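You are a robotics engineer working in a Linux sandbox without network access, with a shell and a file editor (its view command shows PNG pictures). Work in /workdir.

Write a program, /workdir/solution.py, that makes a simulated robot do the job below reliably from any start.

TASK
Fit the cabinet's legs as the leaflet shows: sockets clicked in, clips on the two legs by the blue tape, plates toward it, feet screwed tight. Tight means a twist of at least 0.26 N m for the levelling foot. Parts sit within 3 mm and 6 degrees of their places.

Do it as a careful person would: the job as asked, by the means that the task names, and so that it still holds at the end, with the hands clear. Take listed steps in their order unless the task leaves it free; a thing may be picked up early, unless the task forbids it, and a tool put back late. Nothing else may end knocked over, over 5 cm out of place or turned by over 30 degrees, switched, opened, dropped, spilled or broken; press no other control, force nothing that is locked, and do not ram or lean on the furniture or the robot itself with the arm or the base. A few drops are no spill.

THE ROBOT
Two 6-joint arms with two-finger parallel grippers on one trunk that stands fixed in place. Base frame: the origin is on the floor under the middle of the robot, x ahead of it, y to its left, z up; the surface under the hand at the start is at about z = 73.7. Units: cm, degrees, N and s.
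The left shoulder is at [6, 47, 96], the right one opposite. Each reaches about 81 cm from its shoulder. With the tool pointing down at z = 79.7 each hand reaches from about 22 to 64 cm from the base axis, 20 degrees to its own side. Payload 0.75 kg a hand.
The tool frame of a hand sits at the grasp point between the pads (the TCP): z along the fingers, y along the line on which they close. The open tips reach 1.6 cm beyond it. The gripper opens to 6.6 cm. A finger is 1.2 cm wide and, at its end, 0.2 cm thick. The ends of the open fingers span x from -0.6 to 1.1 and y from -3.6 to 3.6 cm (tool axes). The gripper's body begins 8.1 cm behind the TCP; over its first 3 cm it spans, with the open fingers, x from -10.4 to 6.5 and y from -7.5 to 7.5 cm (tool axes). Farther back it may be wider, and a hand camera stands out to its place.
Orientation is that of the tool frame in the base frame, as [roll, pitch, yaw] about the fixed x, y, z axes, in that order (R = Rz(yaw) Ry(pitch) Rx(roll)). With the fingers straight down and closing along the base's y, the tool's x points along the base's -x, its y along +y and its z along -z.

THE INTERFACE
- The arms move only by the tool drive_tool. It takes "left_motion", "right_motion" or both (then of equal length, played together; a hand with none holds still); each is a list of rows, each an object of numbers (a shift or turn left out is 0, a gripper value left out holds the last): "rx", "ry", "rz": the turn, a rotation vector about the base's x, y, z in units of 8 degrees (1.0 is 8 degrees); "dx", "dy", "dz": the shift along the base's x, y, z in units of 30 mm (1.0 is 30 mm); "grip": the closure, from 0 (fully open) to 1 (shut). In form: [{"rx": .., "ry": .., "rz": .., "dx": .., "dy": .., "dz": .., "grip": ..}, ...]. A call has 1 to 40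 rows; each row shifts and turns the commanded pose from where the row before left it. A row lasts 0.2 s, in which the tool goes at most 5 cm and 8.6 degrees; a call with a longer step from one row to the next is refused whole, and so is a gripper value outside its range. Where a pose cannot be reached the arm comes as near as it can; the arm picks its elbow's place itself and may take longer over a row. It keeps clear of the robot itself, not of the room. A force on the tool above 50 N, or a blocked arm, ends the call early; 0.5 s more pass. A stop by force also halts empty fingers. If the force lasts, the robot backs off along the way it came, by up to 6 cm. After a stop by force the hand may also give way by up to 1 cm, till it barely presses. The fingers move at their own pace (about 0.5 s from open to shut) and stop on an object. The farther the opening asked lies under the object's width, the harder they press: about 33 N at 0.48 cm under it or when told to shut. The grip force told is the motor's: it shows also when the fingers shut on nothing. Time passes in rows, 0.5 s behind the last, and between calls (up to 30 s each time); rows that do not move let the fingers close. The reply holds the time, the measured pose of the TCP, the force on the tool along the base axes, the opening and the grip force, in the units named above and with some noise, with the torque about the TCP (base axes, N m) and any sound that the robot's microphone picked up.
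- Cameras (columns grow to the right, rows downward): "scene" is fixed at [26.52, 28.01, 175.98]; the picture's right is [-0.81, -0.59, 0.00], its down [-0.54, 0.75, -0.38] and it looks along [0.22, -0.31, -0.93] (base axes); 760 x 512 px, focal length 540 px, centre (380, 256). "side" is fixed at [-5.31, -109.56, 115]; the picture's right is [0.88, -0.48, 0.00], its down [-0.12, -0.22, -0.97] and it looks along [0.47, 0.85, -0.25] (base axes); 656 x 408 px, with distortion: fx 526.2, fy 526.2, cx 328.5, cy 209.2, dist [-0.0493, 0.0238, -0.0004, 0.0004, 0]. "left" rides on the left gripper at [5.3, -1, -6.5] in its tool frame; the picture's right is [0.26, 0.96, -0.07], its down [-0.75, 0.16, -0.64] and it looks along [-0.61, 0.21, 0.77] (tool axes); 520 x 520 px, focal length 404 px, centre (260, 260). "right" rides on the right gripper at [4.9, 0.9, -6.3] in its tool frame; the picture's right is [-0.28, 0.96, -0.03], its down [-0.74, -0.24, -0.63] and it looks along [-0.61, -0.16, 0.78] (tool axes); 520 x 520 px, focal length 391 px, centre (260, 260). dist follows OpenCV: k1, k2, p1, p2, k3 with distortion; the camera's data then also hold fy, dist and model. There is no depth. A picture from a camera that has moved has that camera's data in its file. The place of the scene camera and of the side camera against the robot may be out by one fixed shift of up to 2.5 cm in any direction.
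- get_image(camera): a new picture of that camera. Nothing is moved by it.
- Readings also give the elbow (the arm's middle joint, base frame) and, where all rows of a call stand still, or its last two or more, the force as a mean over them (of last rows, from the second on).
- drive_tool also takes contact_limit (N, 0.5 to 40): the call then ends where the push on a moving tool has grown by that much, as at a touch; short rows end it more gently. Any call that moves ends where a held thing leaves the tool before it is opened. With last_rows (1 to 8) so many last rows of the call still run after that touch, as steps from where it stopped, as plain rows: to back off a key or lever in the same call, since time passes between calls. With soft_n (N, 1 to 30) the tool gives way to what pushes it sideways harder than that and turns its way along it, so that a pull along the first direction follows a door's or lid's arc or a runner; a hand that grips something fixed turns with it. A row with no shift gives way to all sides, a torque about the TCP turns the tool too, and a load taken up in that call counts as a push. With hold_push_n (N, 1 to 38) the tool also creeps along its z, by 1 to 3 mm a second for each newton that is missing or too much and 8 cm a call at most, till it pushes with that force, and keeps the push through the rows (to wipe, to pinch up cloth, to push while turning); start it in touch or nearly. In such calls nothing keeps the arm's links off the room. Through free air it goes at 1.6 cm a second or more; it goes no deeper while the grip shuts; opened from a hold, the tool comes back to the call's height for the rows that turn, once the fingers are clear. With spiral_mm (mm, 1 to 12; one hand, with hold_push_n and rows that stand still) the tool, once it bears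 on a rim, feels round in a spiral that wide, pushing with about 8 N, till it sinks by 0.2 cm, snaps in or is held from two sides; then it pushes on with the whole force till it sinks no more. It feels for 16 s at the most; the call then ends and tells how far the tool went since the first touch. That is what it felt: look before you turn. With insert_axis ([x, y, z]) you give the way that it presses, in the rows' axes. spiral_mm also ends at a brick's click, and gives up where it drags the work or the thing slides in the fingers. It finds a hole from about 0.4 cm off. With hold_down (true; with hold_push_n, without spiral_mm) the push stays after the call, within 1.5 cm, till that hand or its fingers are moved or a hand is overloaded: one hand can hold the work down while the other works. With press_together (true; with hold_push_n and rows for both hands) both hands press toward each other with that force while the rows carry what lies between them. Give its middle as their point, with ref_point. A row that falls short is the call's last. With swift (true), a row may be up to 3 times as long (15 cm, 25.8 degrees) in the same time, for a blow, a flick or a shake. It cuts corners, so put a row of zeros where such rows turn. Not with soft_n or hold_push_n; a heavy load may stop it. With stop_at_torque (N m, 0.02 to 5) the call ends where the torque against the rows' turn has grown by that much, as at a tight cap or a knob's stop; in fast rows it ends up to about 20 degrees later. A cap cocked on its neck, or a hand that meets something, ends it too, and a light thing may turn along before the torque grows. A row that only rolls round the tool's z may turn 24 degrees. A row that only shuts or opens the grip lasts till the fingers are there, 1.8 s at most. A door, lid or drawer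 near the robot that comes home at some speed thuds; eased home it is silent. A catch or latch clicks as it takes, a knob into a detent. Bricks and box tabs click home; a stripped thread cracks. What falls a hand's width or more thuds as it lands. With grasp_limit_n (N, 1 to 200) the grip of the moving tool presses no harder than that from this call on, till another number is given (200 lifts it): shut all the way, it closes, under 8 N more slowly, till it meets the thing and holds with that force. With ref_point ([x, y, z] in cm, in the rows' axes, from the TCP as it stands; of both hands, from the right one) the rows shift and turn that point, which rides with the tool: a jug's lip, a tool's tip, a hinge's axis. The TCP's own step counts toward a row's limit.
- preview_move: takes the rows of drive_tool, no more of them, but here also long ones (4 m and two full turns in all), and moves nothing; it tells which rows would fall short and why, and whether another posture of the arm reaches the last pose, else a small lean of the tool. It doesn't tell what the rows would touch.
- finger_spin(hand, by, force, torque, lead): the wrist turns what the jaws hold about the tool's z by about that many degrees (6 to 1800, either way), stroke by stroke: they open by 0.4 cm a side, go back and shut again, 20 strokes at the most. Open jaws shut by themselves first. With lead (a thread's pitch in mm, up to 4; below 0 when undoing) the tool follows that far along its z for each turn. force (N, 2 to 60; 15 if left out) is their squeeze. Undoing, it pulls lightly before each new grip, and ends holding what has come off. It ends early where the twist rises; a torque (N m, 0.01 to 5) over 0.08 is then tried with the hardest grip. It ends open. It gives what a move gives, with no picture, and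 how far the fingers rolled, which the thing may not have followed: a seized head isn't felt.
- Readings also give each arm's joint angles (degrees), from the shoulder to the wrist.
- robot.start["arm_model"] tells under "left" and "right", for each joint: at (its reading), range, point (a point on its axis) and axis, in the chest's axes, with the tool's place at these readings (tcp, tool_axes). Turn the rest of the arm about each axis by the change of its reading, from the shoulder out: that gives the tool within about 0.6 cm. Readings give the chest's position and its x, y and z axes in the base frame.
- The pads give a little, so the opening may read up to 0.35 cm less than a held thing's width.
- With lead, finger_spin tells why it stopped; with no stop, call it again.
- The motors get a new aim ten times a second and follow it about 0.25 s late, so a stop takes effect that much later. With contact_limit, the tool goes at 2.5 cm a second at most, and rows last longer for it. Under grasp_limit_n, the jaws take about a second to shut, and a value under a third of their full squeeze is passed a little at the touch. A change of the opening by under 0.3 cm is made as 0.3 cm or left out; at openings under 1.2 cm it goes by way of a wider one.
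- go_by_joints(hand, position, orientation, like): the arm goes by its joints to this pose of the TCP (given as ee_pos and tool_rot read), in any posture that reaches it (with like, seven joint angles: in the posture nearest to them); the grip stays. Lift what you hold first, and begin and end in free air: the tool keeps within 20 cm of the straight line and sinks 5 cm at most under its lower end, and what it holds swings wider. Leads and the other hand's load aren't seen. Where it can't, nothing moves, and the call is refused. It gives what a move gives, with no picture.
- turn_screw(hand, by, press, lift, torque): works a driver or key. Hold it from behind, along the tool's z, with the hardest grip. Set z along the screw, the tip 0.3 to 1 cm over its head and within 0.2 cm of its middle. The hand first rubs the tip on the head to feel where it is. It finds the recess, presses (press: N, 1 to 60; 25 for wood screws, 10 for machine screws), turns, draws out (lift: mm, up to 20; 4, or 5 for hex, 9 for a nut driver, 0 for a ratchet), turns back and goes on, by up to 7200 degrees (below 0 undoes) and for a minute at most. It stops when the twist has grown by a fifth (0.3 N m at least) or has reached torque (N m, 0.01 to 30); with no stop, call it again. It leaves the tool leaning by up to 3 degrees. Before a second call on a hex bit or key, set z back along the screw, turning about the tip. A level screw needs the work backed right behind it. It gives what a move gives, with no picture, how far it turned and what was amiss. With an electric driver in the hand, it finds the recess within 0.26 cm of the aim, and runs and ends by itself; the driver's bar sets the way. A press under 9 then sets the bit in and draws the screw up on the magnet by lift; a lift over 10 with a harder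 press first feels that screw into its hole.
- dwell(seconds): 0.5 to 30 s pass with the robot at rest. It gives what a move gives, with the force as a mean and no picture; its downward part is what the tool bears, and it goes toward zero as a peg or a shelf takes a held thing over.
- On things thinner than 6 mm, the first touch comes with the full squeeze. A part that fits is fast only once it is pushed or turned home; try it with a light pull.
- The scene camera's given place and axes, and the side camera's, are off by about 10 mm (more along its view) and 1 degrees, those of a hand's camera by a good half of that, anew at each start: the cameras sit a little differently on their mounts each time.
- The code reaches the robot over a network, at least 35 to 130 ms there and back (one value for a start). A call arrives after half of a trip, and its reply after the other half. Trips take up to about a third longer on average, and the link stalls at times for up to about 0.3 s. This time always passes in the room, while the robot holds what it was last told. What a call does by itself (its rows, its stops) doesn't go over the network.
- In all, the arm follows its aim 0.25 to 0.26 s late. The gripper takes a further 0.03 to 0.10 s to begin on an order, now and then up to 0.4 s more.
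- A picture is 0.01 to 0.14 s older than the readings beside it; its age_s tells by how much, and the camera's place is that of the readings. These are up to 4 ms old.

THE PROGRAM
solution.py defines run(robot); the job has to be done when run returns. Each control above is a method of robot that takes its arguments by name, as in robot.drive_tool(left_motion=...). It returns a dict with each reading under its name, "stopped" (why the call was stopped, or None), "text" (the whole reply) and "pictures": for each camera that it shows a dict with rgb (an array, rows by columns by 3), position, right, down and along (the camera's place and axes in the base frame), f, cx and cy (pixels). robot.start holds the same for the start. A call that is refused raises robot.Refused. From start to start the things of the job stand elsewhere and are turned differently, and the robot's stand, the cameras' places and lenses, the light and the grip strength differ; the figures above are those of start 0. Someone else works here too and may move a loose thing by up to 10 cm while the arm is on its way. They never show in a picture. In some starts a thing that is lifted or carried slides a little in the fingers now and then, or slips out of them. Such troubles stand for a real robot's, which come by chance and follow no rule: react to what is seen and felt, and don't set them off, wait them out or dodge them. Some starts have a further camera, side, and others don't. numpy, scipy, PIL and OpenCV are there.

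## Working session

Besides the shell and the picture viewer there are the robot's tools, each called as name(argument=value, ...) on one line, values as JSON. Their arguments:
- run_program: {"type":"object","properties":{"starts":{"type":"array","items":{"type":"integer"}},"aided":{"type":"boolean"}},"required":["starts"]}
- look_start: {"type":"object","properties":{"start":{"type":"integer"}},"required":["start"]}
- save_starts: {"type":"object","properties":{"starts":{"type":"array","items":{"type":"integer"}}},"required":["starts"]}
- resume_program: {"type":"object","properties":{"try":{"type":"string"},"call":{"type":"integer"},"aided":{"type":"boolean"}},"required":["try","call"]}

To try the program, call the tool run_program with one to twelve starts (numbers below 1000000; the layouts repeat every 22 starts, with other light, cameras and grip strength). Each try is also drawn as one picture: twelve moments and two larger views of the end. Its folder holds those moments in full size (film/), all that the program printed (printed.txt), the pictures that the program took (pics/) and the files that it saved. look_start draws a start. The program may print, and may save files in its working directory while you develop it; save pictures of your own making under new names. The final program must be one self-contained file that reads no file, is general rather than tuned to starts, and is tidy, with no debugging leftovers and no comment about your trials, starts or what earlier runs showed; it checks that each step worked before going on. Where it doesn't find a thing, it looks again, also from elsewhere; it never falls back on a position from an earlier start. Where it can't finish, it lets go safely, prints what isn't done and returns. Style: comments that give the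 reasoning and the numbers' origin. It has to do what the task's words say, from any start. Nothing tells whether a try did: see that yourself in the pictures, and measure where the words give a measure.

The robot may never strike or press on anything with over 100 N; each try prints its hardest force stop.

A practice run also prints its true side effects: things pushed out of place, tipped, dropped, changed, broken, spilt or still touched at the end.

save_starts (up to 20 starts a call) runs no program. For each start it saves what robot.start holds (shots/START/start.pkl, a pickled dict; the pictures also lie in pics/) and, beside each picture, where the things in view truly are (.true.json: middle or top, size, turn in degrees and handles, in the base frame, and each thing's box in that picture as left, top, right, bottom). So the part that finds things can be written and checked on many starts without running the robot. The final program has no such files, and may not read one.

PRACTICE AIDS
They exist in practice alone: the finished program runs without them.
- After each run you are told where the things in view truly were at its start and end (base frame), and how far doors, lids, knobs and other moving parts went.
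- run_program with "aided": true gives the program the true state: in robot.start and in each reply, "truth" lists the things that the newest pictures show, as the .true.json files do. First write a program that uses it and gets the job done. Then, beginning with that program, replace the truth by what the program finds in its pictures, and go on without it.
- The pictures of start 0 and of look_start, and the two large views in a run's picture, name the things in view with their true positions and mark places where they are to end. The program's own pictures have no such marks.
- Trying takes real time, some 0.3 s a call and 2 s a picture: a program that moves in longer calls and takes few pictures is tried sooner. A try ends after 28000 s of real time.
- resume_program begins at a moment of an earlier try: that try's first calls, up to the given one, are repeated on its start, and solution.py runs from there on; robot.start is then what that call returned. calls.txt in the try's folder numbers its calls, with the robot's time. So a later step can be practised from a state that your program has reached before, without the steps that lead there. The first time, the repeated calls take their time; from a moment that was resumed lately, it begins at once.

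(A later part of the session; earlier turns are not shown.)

run_program(starts=[500,501,502,503,504,505,506,507,508,509,510,511])

```text
start 500: the program ran to its end; ended at 1717 s after 947 calls; force stops 0; side effects: none; picture: runs/050_start500/film.png
truly, at the start (base frame, cm): cabinet floor panel middle [53.2, 5.4, 74.0], turned -69.0 degrees; cabinet leg middle [38.4, -27.3, 78.4], turned 100.0 degrees; kick board clip middle [41.0, 46.1, 74.0], turned -84.0 degrees; cabinet leg middle [47.0, -25.8, 78.4], turned 100.0 degrees; kick board clip middle [40.2, 33.7, 74.0], turned -78.0 degrees; cabinet leg middle [55.7, -24.3, 78.4], turned -83.0 degrees; cabinet leg middle [64.3, -22.8, 78.4], turned -75.0 degrees; leg socket middle [49.2, 47.4, 75.7], turned 96.0 degrees; levelling foot middle [39.9, -35.9, 75.3], turned -128.0 degrees; leg socket middle [50.3, 38.0, 75.7], turned 96.0 degrees; levelling foot middle [48.5, -34.4, 75.3], turned -82.0 degrees; leg socket middle [58.7, 48.5, 75.7], turned 96.0 degrees; levelling foot middle [57.2, -32.8, 75.3], turned -171.0 degrees; leg socket middle [59.7, 39.0, 75.7], turned 96.0 degrees; levelling foot middle [65.8, -31.3, 75.3], turned 82.0 degrees; leg block middle [52.1, -29.4, 74.2], turned -80.0 degrees
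truly, at the end (base frame, cm): cabinet floor panel middle [53.2, 1.8, 74.0], turned -87.0 degrees; cabinet leg middle [63.5, -11.8, 80.8], turned 93.0 degrees; kick board clip middle [42.2, 15.5, 78.8], turned -85.0 degrees; cabinet leg middle [44.5, -13.0, 80.8], turned 93.0 degrees; kick board clip middle [43.9, -13.0, 78.8], turned -88.0 degrees; cabinet leg middle [42.8, 15.5, 80.8], turned 3.0 degrees; cabinet leg middle [61.8, 16.7, 80.8], turned -87.0 degrees; leg socket middle [63.5, -11.9, 75.7], turned 93.0 degrees; levelling foot middle [42.8, 15.5, 85.7], turned -175.0 degrees; leg socket middle [42.8, 15.6, 75.7], turned 93.0 degrees; levelling foot middle [44.5, -13.0, 85.7], turned -113.0 degrees; leg socket middle [44.5, -13.0, 75.7], turned 93.0 degrees; levelling foot middle [63.5, -11.8, 85.7], turned 142.0 degrees; leg socket middle [61.8, 16.7, 75.7], turned 93.0 degrees; levelling foot middle [61.8, 16.7, 85.7], turned 74.0 degrees; socket block middle [54.5, 43.2, 74.0], turned -83.0 degrees
front right clip: the fingers missed the clip
All legs are fitted.

start 501: the program ran to its end; ended at 1592 s after 885 calls; force stops 0; side effects: none; picture: runs/050_start501/film.png
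truly, at the start (base frame, cm): cabinet floor panel middle [50.7, -1.7, 74.8], turned -85.0 degrees; cabinet leg middle [34.2, -33.5, 78.7], turned 5.0 degrees; kick board clip middle [42.6, 39.0, 74.8], turned -38.0 degrees; cabinet leg middle [42.0, -32.6, 78.7], turned 96.0 degrees; kick board clip middle [37.3, 29.8, 74.8], turned -139.0 degrees; cabinet leg middle [49.9, -31.7, 78.7], turned 96.0 degrees; cabinet leg middle [57.8, -30.8, 78.7], turned 96.0 degrees; leg socket middle [63.2, 34.9, 76.4], turned -86.0 degrees; levelling foot middle [35.0, -41.3, 75.9], turned -127.0 degrees; leg socket middle [63.8, 26.3, 76.4], turned -86.0 degrees; levelling foot middle [42.9, -40.4, 75.9], turned -125.0 degrees; leg socket middle [71.8, 35.5, 76.4], turned -86.0 degrees; levelling foot middle [50.8, -39.5, 75.9], turned -157.0 degrees; leg socket middle [72.4, 26.9, 76.4], turned -86.0 degrees; levelling foot middle [58.7, -38.6, 75.9], turned -21.0 degrees; leg block middle [46.4, -36.1, 75.0], turned -84.0 degrees
truly, at the end (base frame, cm): cabinet floor panel middle [50.5, 0.2, 74.8], turned -85.0 degrees; cabinet leg middle [60.2, -11.9, 80.9], turned 5.0 degrees; kick board clip middle [42.6, -13.5, 79.1], turned -86.0 degrees; cabinet leg middle [43.1, -13.5, 80.9], turned 94.0 degrees; kick board clip middle [40.3, 12.2, 79.1], turned -86.0 degrees; cabinet leg middle [40.8, 12.3, 80.9], turned 95.0 degrees; cabinet leg middle [58.0, 13.8, 80.9], turned -176.0 degrees; leg socket middle [40.8, 12.3, 76.4], turned -85.0 degrees; levelling foot middle [43.1, -13.5, 85.3], turned -3.0 degrees; leg socket middle [58.0, 13.8, 76.4], turned -85.0 degrees; levelling foot middle [60.2, -11.9, 85.3], turned -18.0 degrees; leg socket middle [60.3, -12.0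, 76.4], turned -85.0 degrees; levelling foot middle [40.8, 12.3, 85.3], turned -39.0 degrees; leg socket middle [43.1, -13.5, 76.4], turned -85.0 degrees; levelling foot middle [58.0, 13.8, 85.3], turned 110.0 degrees; leg block middle [46.3, -36.2, 75.0], turned -83.0 degrees
All legs are fitted.

start 502: the program ran to its end; ended at 1749 s after 1047 calls; force stops 0; side effects: none; picture: runs/050_start502/film.png
truly, at the start (base frame, cm): cabinet floor panel middle [55.5, 1.9, 74.4], turned -96.0 degrees; cabinet leg middle [43.2, -24.1, 78.7], turned 80.0 degrees; kick board clip middle [44.4, 42.3, 74.4], turned -95.0 degrees; cabinet leg middle [51.5, -25.6, 78.7], turned -6.0 degrees; kick board clip middle [44.3, 31.2, 74.4], turned -86.0 degrees; cabinet leg middle [59.9, -27.0, 78.7], turned 175.0 degrees; cabinet leg middle [68.2, -28.5, 78.7], turned 80.0 degrees; leg socket middle [59.6, 42.8, 76.1], turned 82.0 degrees; levelling foot middle [41.7, -32.4, 75.6], turned -162.0 degrees; leg socket middle [58.2, 33.7, 76.1], turned 82.0 degrees; levelling foot middle [50.1, -33.8, 75.6], turned 116.0 degrees; leg socket middle [68.7, 41.5, 76.1], turned 79.0 degrees; levelling foot middle [58.4, -35.3, 75.6], turned -47.0 degrees; leg socket middle [67.3, 32.4, 76.1], turned 82.0 degrees; levelling foot middle [66.8, -36.8, 75.6], turned 161.0 degrees; leg block middle [55.0, -30.5, 74.6], turned -100.0 degrees
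truly, at the end (base frame, cm): cabinet floor panel middle [55.2, 0.6, 74.4], turned -90.0 degrees; cabinet leg middle [64.2, -13.3, 81.0], turned 90.0 degrees; kick board clip middle [45.5, 14.3, 79.0], turned -88.0 degrees; cabinet leg middle [45.8, -13.2, 81.0], turned 0.0 degrees; kick board clip middle [45.3, -13.1, 79.0], turned -92.0 degrees; cabinet leg middle [46.0, 14.4, 81.0], turned 180.0 degrees; cabinet leg middle [64.4, 14.4, 81.0], turned 90.0 degrees; leg socket middle [64.4, 14.3, 76.1], turned 90.0 degrees; levelling foot middle [46.0, 14.4, 85.7], turned -128.0 degrees; leg socket middle [46.0, 14.4, 76.1], turned 90.0 degrees; levelling foot middle [45.8, -13.2, 85.7], turned 136.0 degrees; leg socket middle [64.3, -13.3, 76.1], turned 90.0 degrees; levelling foot middle [64.2, -13.3, 85.7], turned -46.0 degrees; leg socket middle [45.9, -13.2, 76.1], turned 90.0 degrees; levelling foot middle [64.4, 14.4, 85.7], turned -165.0 degrees
All legs are fitted.

start 503: the program ran to its end; ended at 1984 s after 1180 calls; force stops 0; side effects: none; picture: runs/050_start503/film.png
truly, at the start (base frame, cm): cabinet floor panel middle [53.3, 12.1, 74.9], turned -97.0 degrees; cabinet leg middle [40.3, -24.9, 79.0], turned -74.0 degrees; kick board clip middle [36.2, 47.9, 74.9], turned -76.0 degrees; cabinet leg middle [48.4, -22.9, 79.0], turned 104.0 degrees; kick board clip middle [37.1, 37.1, 74.9], turned -82.0 degrees; cabinet leg middle [56.5, -20.9, 79.0], turned 11.0 degrees; cabinet leg middle [64.5, -18.9, 79.0], turned 101.0 degrees; leg socket middle [45.2, 52.2, 76.5], turned 112.0 degrees; levelling foot middle [42.2, -32.9, 76.1], turned -167.0 degrees; leg socket middle [48.7, 43.8, 76.5], turned 110.0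 degrees; levelling foot middle [50.3, -30.9, 76.1], turned 94.0 degrees; leg socket middle [53.6, 55.6, 76.5], turned 112.0 degrees; levelling foot middle [58.4, -28.9, 76.1], turned -125.0 degrees; leg socket middle [57.0, 47.3, 76.5], turned 112.0 degrees; levelling foot middle [66.5, -26.9, 76.1], turned 159.0 degrees; leg block middle [53.4, -26.0, 75.1], turned -76.0 degrees
truly, at the end (base frame, cm): cabinet floor panel middle [52.8, 11.8, 74.9], turned -90.0 degrees; cabinet leg middle [61.7, -1.8, 81.3], turned -90.0 degrees; kick board clip middle [43.6, 25.4, 79.4], turned -90.0 degrees; cabinet leg middle [43.6, -1.7, 81.3], turned 90.0 degrees; kick board clip middle [43.1, -1.7, 79.4], turned -91.0 degrees; cabinet leg middle [43.9, 25.5, 81.3], turned 0.0 degrees; cabinet leg middle [61.9, 25.3, 81.3], turned 180.0 degrees; leg socket middle [61.9, 25.4, 76.5], turned 90.0 degrees; levelling foot middle [43.9, 25.4, 85.9], turned 153.0 degrees; leg socket middle [43.6, -1.7, 76.5], turned 90.0 degrees; levelling foot middle [61.7, -1.8, 85.9], turned 48.0 degrees; leg socket middle [61.7, -1.8, 76.5], turned 90.0 degrees; levelling foot middle [43.6, -1.7, 85.9], turned -162.0 degrees; leg socket middle [43.8, 25.5, 76.5], turned 90.0 degrees; levelling foot middle [61.9, 25.3, 85.9], turned 139.0 degrees; socket block middle [51.1, 49.7, 74.9], turned -68.0 degrees
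front right clip: the panel isn't where it was
All legs are fitted.

start 504: the program ran to its end; ended at 1716 s after 981 calls; force stops 0; side effects: none; picture: runs/050_start504/film.png
truly, at the start (base frame, cm): cabinet floor panel middle [55.8, 5.8, 74.5], turned -126.0 degrees; cabinet leg middle [45.6, -30.3, 78.4], turned 75.0 degrees; kick board clip middle [44.5, 36.5, 74.5], turned -95.0 degrees; cabinet leg middle [53.3, -32.2, 78.4], turned -18.0 degrees; kick board clip middle [45.7, 29.4, 74.5], turned -110.0 degrees; cabinet leg middle [60.9, -34.1, 78.4], turned -103.0 degrees; cabinet leg middle [68.6, -36.0, 78.4], turned 76.0 degrees; leg socket middle [65.5, 42.4, 76.0], turned -130.0 degrees; levelling foot middle [43.7, -37.9, 75.6], turned -134.0 degrees; leg socket middle [60.0, 35.8, 76.0], turned -130.0 degrees; levelling foot middle [51.4, -39.8, 75.6], turned -83.0 degrees; leg socket middle [72.1, 36.9, 76.0], turned -130.0 degrees; levelling foot middle [59.0, -41.7, 75.6], turned -142.0 degrees; leg socket middle [66.5, 30.3, 76.0], turned -130.0 degrees; levelling foot middle [66.7, -43.6, 75.6], turned 109.0 degrees
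truly, at the end (base frame, cm): cabinet floor panel middle [55.6, 5.7, 74.5], turned -101.0 degrees; cabinet leg middle [61.6, -8.5, 80.6], turned 79.0 degrees; kick board clip middle [44.5, -5.3, 78.7], turned -100.0 degrees; cabinet leg middle [44.8, -5.3, 80.6], turned -10.0 degrees; kick board clip middle [49.2, 20.0, 78.7], turned -102.0 degrees; cabinet leg middle [49.7, 19.9, 80.6], turned -11.0 degrees; cabinet leg middle [66.4, 16.8, 80.6], turned 79.0 degrees; leg socket middle [66.5, 16.8, 76.0], turned -101.0 degrees; levelling foot middle [61.6, -8.5, 85.0], turned -48.0 degrees; leg socket middle [49.6, 20.0, 76.0], turned -101.0 degrees; levelling foot middle [44.8, -5.3, 85.0], turned 28.0 degrees; leg socket middle [44.8, -5.3, 76.0], turned -101.0 degrees; levelling foot middle [49.7, 19.9, 85.0], turned -26.0 degrees; leg socket middle [61.6, -8.5, 76.0], turned -101.0 degrees; levelling foot middle [66.4, 16.8, 85.0], turned -114.0 degrees; leg block middle [55.9, -37.1, 74.6], turned -104.0 degrees
All legs are fitted.

start 505: the program ran to its end; ended at 1694 s after 951 calls; force stops 0; side effects: none; picture: runs/050_start505/film.png
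truly, at the start (base frame, cm): cabinet floor panel middle [48.4, -5.0, 74.3], turned -89.0 degrees; cabinet leg middle [35.6, -30.2, 78.3], turned 83.0 degrees; kick board clip middle [42.3, 36.4, 74.3], turned -114.0 degrees; cabinet leg middle [43.5, -31.2, 78.3], turned 83.0 degrees; kick board clip middle [50.2, 26.6, 74.3], turned -102.0 degrees; cabinet leg middle [51.5, -32.1, 78.3], turned -102.0 degrees; cabinet leg middle [59.4, -33.1, 78.3], turned 83.0 degrees; leg socket middle [63.7, 31.2, 75.9], turned -101.0 degrees; levelling foot middle [34.6, -38.1, 75.5], turned 127.0 degrees; leg socket middle [62.1, 22.7, 75.9], turned -101.0 degrees; levelling foot middle [42.6, -39.0, 75.5], turned -100.0 degrees; leg socket middle [72.3, 29.6, 75.9], turned -101.0 degrees; levelling foot middle [50.5, -40.0, 75.5], turned -17.0 degrees; leg socket middle [70.7, 21.1, 75.9], turned -101.0 degrees; levelling foot middle [58.5, -41.0, 75.5], turned 91.0 degrees; leg block middle [47.0, -35.7, 74.5], turned -97.0 degrees
truly, at the end (base frame, cm): cabinet floor panel middle [47.9, -1.7, 74.3], turned -90.0 degrees; cabinet leg middle [56.6, -14.8, 80.5], turned 90.0 degrees; kick board clip middle [38.7, -14.8, 78.7], turned -88.0 degrees; cabinet leg middle [39.2, -14.8, 80.5], turned 90.0 degrees; kick board clip middle [38.6, 11.2, 78.7], turned -89.0 degrees; cabinet leg middle [39.1, 11.3, 80.5], turned -90.0 degrees; cabinet leg middle [56.5, 11.3, 80.5], turned -180.0 degrees; leg socket middle [39.1, 11.3, 75.9], turned -90.0 degrees; levelling foot middle [39.1, 11.3, 85.0], turned -163.0 degrees; leg socket middle [56.5, 11.4, 75.9], turned -90.0 degrees; levelling foot middle [39.2, -14.8, 85.0], turned -13.0 degrees; leg socket middle [39.2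, -14.9, 75.9], turned -90.0 degrees; levelling foot middle [56.6, -14.8, 85.0], turned 47.0 degrees; leg socket middle [56.6, -14.8, 75.9], turned -90.0 degrees; levelling foot middle [56.5, 11.3, 85.0], turned -163.0 degrees; leg block middle [47.0, -35.7, 74.5], turned -97.0 degrees
All legs are fitted.

start 506: the program ran to its end; ended at 1671 s after 945 calls; force stops 0; side effects: none; picture: runs/050_start506/film.png
truly, at the start (base frame, cm): cabinet floor panel middle [55.0, 3.6, 74.5], turned -70.0 degrees; cabinet leg middle [34.9, -31.0, 78.4], turned 87.0 degrees; kick board clip middle [44.6, 37.3, 74.5], turned -89.0 degrees; cabinet leg middle [42.6, -31.3, 78.4], turned 88.0 degrees; kick board clip middle [46.3, 27.3, 74.5], turned -111.0 degrees; cabinet leg middle [50.3, -31.5, 78.4], turned 88.0 degrees; cabinet leg middle [58.0, -31.8, 78.4], turned 88.0 degrees; leg socket middle [60.4, 39.2, 76.1], turned -77.0 degrees; levelling foot middle [34.6, -38.6, 75.6], turned -67.0 degrees; leg socket middle [62.3, 31.1, 76.1], turned -77.0 degrees; levelling foot middle [42.3, -38.9, 75.6], turned -47.0 degrees; leg socket middle [68.5, 41.2, 76.1], turned -77.0 degrees; levelling foot middle [50.0, -39.1, 75.6], turned -81.0 degrees; leg socket middle [70.4, 33.0, 76.1], turned -77.0 degrees; levelling foot middle [57.7, -39.4, 75.6], turned 53.0 degrees; leg block middle [46.3, -35.3, 74.7], turned -92.0 degrees
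truly, at the end (base frame, cm): cabinet floor panel middle [55.2, 0.8, 74.5], turned -93.0 degrees; cabinet leg middle [62.8, -12.2, 80.5], turned 87.0 degrees; kick board clip middle [47.2, 13.9, 78.7], turned -93.0 degrees; cabinet leg middle [46.2, -11.2, 80.5], turned 87.0 degrees; kick board clip middle [45.8, -11.1, 78.7], turned -94.0 degrees; cabinet leg middle [47.6, 13.9, 80.5], turned 87.0 degrees; cabinet leg middle [64.2, 12.9, 80.5], turned 177.0 degrees; leg socket middle [64.3, 12.9, 76.1], turned -93.0 degrees; levelling foot middle [64.2, 12.9, 84.8], turned 123.0 degrees; leg socket middle [47.6, 13.8, 76.1], turned -93.0 degrees; levelling foot middle [47.6, 13.9, 84.8], turned 129.0 degrees; leg socket middle [62.8, -12.2, 76.1], turned -93.0 degrees; levelling foot middle [62.8, -12.2, 84.8], turned 92.0 degrees; leg socket middle [46.1, -11.2, 76.1], turned -93.0 degrees; levelling foot middle [46.2, -11.2, 84.8], turned -126.0 degrees; leg block middle [46.1, -35.3, 74.7], turned -92.0 degrees
back right socket: the fingers missed the socket
All legs are fitted.

start 507: the program ran to its end; ended at 2331 s after 1238 calls; force stops 0; side effects: none; picture: runs/050_start507/film.png
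truly, at the start (base frame, cm): cabinet floor panel middle [53.5, -4.0, 74.0], turned -122.0 degrees; cabinet leg middle [43.3, -31.7, 77.9], turned 87.0 degrees; kick board clip middle [43.9, 37.4, 74.0], turned -76.0 degrees; cabinet leg middle [50.9, -32.1, 77.9], turned 1.0 degrees; kick board clip middle [43.9, 23.7, 74.0], turned -144.0 degrees; cabinet leg middle [58.6, -32.5, 77.9], turned 87.0 degrees; cabinet leg middle [66.3, -32.9, 77.9], turned 87.0 degrees; leg socket middle [62.3, 39.4, 75.6], turned -126.0 degrees; levelling foot middle [42.8, -39.3, 75.1], turned -41.0 degrees; leg socket middle [57.4, 32.7, 75.6], turned -126.0 degrees; levelling foot middle [50.5, -39.7, 75.1], turned -113.0 degrees; leg socket middle [69.0, 34.5, 75.6], turned -126.0 degrees; levelling foot middle [58.2, -40.1, 75.1], turned -56.0 degrees; leg socket middle [64.1, 27.8, 75.6], turned -126.0 degrees; levelling foot middle [65.8, -40.5, 75.1], turned 76.0 degrees; leg block middle [54.5, -36.2, 74.2], turned -93.0 degrees
truly, at the end (base frame, cm): cabinet floor panel middle [53.5, -1.4, 74.0], turned -96.0 degrees; cabinet leg middle [60.4, -14.7, 80.0], turned 84.0 degrees; kick board clip middle [46.2, 12.0, 78.2], turned -94.0 degrees; cabinet leg middle [46.5, 12.0, 80.0], turned -6.0 degrees; kick board clip middle [43.4, -12.8, 78.2], turned -99.0 degrees; cabinet leg middle [43.8, -12.9, 80.0], turned 174.0 degrees; cabinet leg middle [63.0, 10.1, 80.0], turned 174.0 degrees; leg socket middle [63.1, 10.2, 75.6], turned -96.0 degrees; levelling foot middle [46.5, 12.0, 84.2], turned 171.0 degrees; leg socket middle [46.5, 11.9, 75.6], turned -96.0 degrees; levelling foot middle [60.4, -14.7, 84.2], turned 87.0 degrees; leg socket middle [43.8, -13.0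, 75.6], turned -96.0 degrees; levelling foot middle [43.8, -12.9, 84.2], turned 170.0 degrees; leg socket middle [60.4, -14.7, 75.6], turned -96.0 degrees; levelling foot middle [63.0, 10.1, 85.5], turned 138.0 degrees; leg block middle [54.4, -36.3, 74.2], turned -93.0 degrees
back left foot: the leg isn't to be seen in its place
back left foot: the fingers missed the leg
back left foot: the left hand can't get at the leg
back left foot: the leg doesn't sit right
back left foot: the leg doesn't sit right
back left foot: the leg doesn't sit right
front left foot: the foot isn't where it was
Not done: back left leg, back left foot

start 508: the program ran to its end; ended at 1572 s after 896 calls; force stops 0; side effects: none; picture: runs/050_start508/film.png
truly, at the start (base frame, cm): cabinet floor panel middle [53.3, -0.2, 74.8], turned -112.0 degrees; cabinet leg middle [31.6, -32.4, 79.0], turned -2.0 degrees; kick board clip middle [44.7, 34.8, 74.8], turned -66.0 degrees; cabinet leg middle [40.0, -32.3, 79.0], turned 91.0 degrees; kick board clip middle [38.6, 24.9, 74.8], turned -137.0 degrees; cabinet leg middle [48.4, -32.3, 79.0], turned -87.0 degrees; cabinet leg middle [56.7, -32.2, 79.0], turned 5.0 degrees; leg socket middle [57.2, 40.4, 76.4], turned -101.0 degrees; levelling foot middle [31.7, -40.7, 76.0], turned -37.0 degrees; leg socket middle [55.0, 31.6, 76.4], turned 76.0 degrees; levelling foot middle [40.1, -40.6, 76.0], turned 43.0 degrees; leg socket middle [66.0, 38.2, 76.4], turned 76.0 degrees; levelling foot middle [48.4, -40.5, 76.0], turned -151.0 degrees; leg socket middle [63.8, 29.4, 76.4], turned 76.0 degrees; levelling foot middle [56.8, -40.5, 76.0], turned -168.0 degrees; leg block middle [44.2, -36.5, 75.0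], turned -89.0 degrees
truly, at the end (base frame, cm): cabinet floor panel middle [53.1, -1.8, 74.8], turned -90.0 degrees; cabinet leg middle [62.1, -15.4, 81.3], turned 0.0 degrees; kick board clip middle [43.4, -15.4, 79.3], turned -91.0 degrees; cabinet leg middle [43.9, -15.4, 81.3], turned 90.0 degrees; kick board clip middle [43.5, 11.8, 79.3], turned -89.0 degrees; cabinet leg middle [44.0, 11.8, 81.3], turned -90.0 degrees; cabinet leg middle [62.1, 11.8, 81.3], turned 90.0 degrees; leg socket middle [62.2, 11.8, 76.4], turned -90.0 degrees; levelling foot middle [62.1, -15.4, 85.9], turned 24.0 degrees; leg socket middle [44.0, 11.9, 76.4], turned 90.0 degrees; levelling foot middle [44.0, 11.8, 85.9], turned 143.0 degrees; leg socket middle [44.0, -15.4, 76.4], turned 90.0 degrees; levelling foot middle [62.1, 11.8, 85.9], turned -43.0 degrees; leg socket middle [62.1, -15.5, 76.4], turned 90.0 degrees; levelling foot middle [43.9, -15.4, 85.9], turned -73.0 degrees; leg block middle [44.2, -36.5, 75.0], turned -89.0 degrees
All legs are fitted.

start 509: the program ran to its end; ended at 1608 s after 949 calls; force stops 0; side effects: none; picture: runs/050_start509/film.png
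truly, at the start (base frame, cm): cabinet floor panel middle [53.7, 11.2, 75.7], turned -83.0 degrees; cabinet leg middle [42.7, -16.8, 79.5], turned 74.0 degrees; kick board clip middle [42.5, 54.6, 75.7], turned -74.0 degrees; cabinet leg middle [50.0, -19.0, 79.5], turned -18.0 degrees; kick board clip middle [42.2, 38.9, 75.7], turned -156.0 degrees; cabinet leg middle [57.4, -21.1, 79.5], turned -111.0 degrees; cabinet leg middle [64.8, -23.2, 79.5], turned -110.0 degrees; leg socket middle [55.1, 47.7, 77.2], turned -66.0 degrees; levelling foot middle [40.6, -24.1, 76.8], turned -145.0 degrees; leg socket middle [58.4, 40.1, 77.2], turned -66.0 degrees; levelling foot middle [47.9, -26.2, 76.8], turned -30.0 degrees; leg socket middle [62.7, 51.0, 77.2], turned -66.0 degrees; levelling foot middle [55.3, -28.4, 76.8], turned -93.0 degrees; leg socket middle [66.0, 43.4, 77.2], turned -66.0 degrees; levelling foot middle [62.6, -30.5, 76.8], turned -152.0 degrees
truly, at the end (base frame, cm): cabinet floor panel middle [52.8, 7.6, 75.7], turned -102.0 degrees; cabinet leg middle [58.3, -6.4, 81.6], turned 78.0 degrees; kick board clip middle [41.6, -2.8, 79.8], turned -101.0 degrees; cabinet leg middle [42.0, -2.9, 81.6], turned -12.0 degrees; kick board clip middle [46.7, 21.6, 79.8], turned -102.0 degrees; cabinet leg middle [47.2, 21.5, 81.6], turned -102.0 degrees; cabinet leg middle [63.5, 18.1, 81.6], turned -12.0 degrees; leg socket middle [63.5, 18.1, 77.2], turned -102.0 degrees; levelling foot middle [58.3, -6.4, 85.9], turned -50.0 degrees; leg socket middle [47.2, 21.5, 77.2], turned -102.0 degrees; levelling foot middle [42.0, -2.9, 85.9], turned 79.0 degrees; leg socket middle [58.3, -6.4, 77.2], turned -102.0 degrees; levelling foot middle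 [47.2, 21.5, 85.9], turned 5.0 degrees; leg socket middle [42.0, -2.9, 77.2], turned -102.0 degrees; levelling foot middle [63.5, 18.1, 85.9], turned -18.0 degrees
All legs are fitted.

start 510: the program ran to its end; ended at 1904 s after 1151 calls; force stops 1, the hardest at 50 N; side effects: none; picture: runs/050_start510/film.png
truly, at the start (base frame, cm): cabinet floor panel middle [55.0, 1.0, 74.5], turned -94.0 degrees; cabinet leg middle [39.4, -27.6, 78.8], turned 177.0 degrees; kick board clip middle [44.2, 40.4, 74.5], turned -95.0 degrees; cabinet leg middle [48.0, -27.5, 78.8], turned -88.0 degrees; kick board clip middle [49.0, 28.1, 74.5], turned -91.0 degrees; cabinet leg middle [56.6, -27.5, 78.8], turned 90.0 degrees; cabinet leg middle [65.2, -27.4, 78.8], turned 178.0 degrees; leg socket middle [60.3, 38.6, 76.2], turned 84.0 degrees; levelling foot middle [39.5, -36.1, 75.7], turned 54.0 degrees; leg socket middle [59.4, 29.3, 76.2], turned 84.0 degrees; levelling foot middle [48.1, -36.0, 75.7], turned 160.0 degrees; leg socket middle [69.5, 37.6, 76.2], turned 84.0 degrees; levelling foot middle [56.6, -35.9, 75.7], turned -134.0 degrees; leg socket middle [68.6, 28.4, 76.2], turned 84.0 degrees; levelling foot middle [65.2, -35.9, 75.7], turned 154.0 degrees; leg block middle [52.3, -31.8, 74.7], turned -90.0 degrees
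truly, at the end (base frame, cm): cabinet floor panel middle [55.2, 1.0, 74.5], turned -94.0 degrees; cabinet leg middle [63.6, -13.5, 81.2], turned 176.0 degrees; kick board clip middle [46.4, 15.7, 79.1], turned -94.0 degrees; cabinet leg middle [45.1, -12.3, 81.2], turned -94.0 degrees; kick board clip middle [44.6, -12.2, 79.1], turned -96.0 degrees; cabinet leg middle [46.8, 15.6, 81.2], turned 176.0 degrees; cabinet leg middle [65.4, 14.3, 81.2], turned 176.0 degrees; leg socket middle [65.4, 14.4, 76.2], turned 86.0 degrees; levelling foot middle [45.1, -12.3, 85.9], turned 97.0 degrees; leg socket middle [46.9, 15.6, 76.2], turned 86.0 degrees; levelling foot middle [46.8, 15.6, 85.9], turned -53.0 degrees; leg socket middle [63.6, -13.5, 76.2], turned 86.0 degrees; levelling foot middle [63.6, -13.5, 85.9], turned -98.0 degrees; leg socket middle [45.1, -12.3, 76.2], turned 86.0 degrees; levelling foot middle [65.4, 14.3, 85.9], turned -135.0 degrees; leg block middle [52.3, -31.9, 74.7], turned -90.0 degrees
front left foot: the left arm was stopped (stopped in row 8 (left hand): the force on the tool passed its limit at 50 N (the readings are from after the stop); the commanded pose is now the measured one)
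front left clip: the fingers don't get round the clip
front right clip: the panel isn't where it was
All legs are fitted.

start 511: the program ran to its end; ended at 2180 s after 1308 calls; force stops 4, the hardest at 52 N; side effects: none; picture: runs/050_start511/film.png
truly, at the start (base frame, cm): cabinet floor panel middle [53.0, 11.2, 74.0], turned -110.0 degrees; cabinet leg middle [37.6, -22.7, 78.1], turned -81.0 degrees; kick board clip middle [41.3, 50.2, 74.0], turned -63.0 degrees; cabinet leg middle [45.6, -21.6, 78.1], turned 98.0 degrees; kick board clip middle [39.6, 36.9, 74.0], turned -133.0 degrees; cabinet leg middle [53.7, -20.5, 78.1], turned -169.0 degrees; cabinet leg middle [61.7, -19.3, 78.1], turned 4.0 degrees; leg socket middle [51.5, 48.8, 75.6], turned -97.0 degrees; levelling foot middle [38.7, -30.6, 75.2], turned 55.0 degrees; leg socket middle [50.4, 40.1, 75.6], turned -97.0 degrees; levelling foot middle [46.7, -29.5, 75.2], turned 7.0 degrees; leg socket middle [60.2, 47.7, 75.6], turned -97.0 degrees; levelling foot middle [54.7, -28.4, 75.2], turned -145.0 degrees; leg socket middle [59.1, 39.0, 75.6], turned -97.0 degrees; levelling foot middle [62.8, -27.3, 75.2], turned 95.0 degrees; leg block middle [50.2, -25.1, 74.2], turned -82.0 degrees
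truly, at the end (base frame, cm): cabinet floor panel middle [52.2, 8.2, 74.0], turned -109.0 degrees; cabinet leg middle [56.2, -7.1, 80.3], turned -109.0 degrees; kick board clip middle [47.8, 23.6, 78.4], turned -106.0 degrees; cabinet leg middle [48.2, 23.5, 80.3], turned 161.0 degrees; kick board clip middle [39.2, -1.1, 78.4], turned -111.0 degrees; cabinet leg middle [39.6, -1.3, 80.3], turned -109.0 degrees; cabinet leg middle [64.8, 17.7, 80.3], turned 71.0 degrees; leg socket middle [39.6, -1.3, 75.6], turned -109.0 degrees; levelling foot middle [56.2, -7.1, 84.8], turned 149.0 degrees; leg socket middle [48.3, 23.5, 75.6], turned -109.0 degrees; levelling foot middle [48.2, 23.5, 84.8], turned 119.0 degrees; leg socket middle [56.2, -7.1, 75.6], turned -109.0 degrees; levelling foot middle [39.6, -1.3, 84.8], turned -26.0 degrees; leg socket middle [64.9, 17.7, 75.6], turned -109.0 degrees; levelling foot middle [64.8, 17.7, 84.8], turned -139.0 degrees; socket block middle [55.3, 43.9, 74.0], turned -97.0 degrees
front right socket: the right arm was stopped (stopped in row 2 (right hand): the force on the tool passed its limit at 50 N (the readings are from after the stop); the commanded pose is now the measured one)
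front right socket: the socket doesn't sit right
front right socket: the right arm was stopped (stopped in row 2 (right hand): the force on the tool passed its limit at 52 N (the readings are from after the stop); the commanded pose is now the measured one)
front right socket: the right arm was stopped (stopped in row 2 (right hand): the force on the tool passed its limit at 51 N (the readings are from after the stop); the commanded pose is now the measured one)
front right socket: the right arm was stopped (stopped in row 2 (right hand): the force on the tool passed its limit at 50 N (the readings are from after the stop); the commanded pose is now the measured one)
All legs are fitted.
```

```bash
cd /workdir && ls runs | tail -15 && ls runs/050_start507 | head -30 && cat runs/050_start507/printed.txt && ls runs/050_start507/pics | wc -l && wc -l runs/050_start507/calls.txt
```

```text
047_start490
047_start494
049_start475
050_start500
050_start501
050_start502
050_start503
050_start504
050_start505
050_start506
050_start507
050_start508
050_start509
050_start510
050_start511
calls.txt
film
film.png
pics
printed.txt
solution.py
back left foot: the leg isn't to be seen in its place
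back left foot: the fingers missed the leg
back left foot: the left hand can't get at the leg
back left foot: the leg doesn't sit right
back left foot: the leg doesn't sit right
back left foot: the leg doesn't sit right
front left foot: the foot isn't where it was
Not done: back left leg, back left foot
278
1238 runs/050_start507/calls.txt
```

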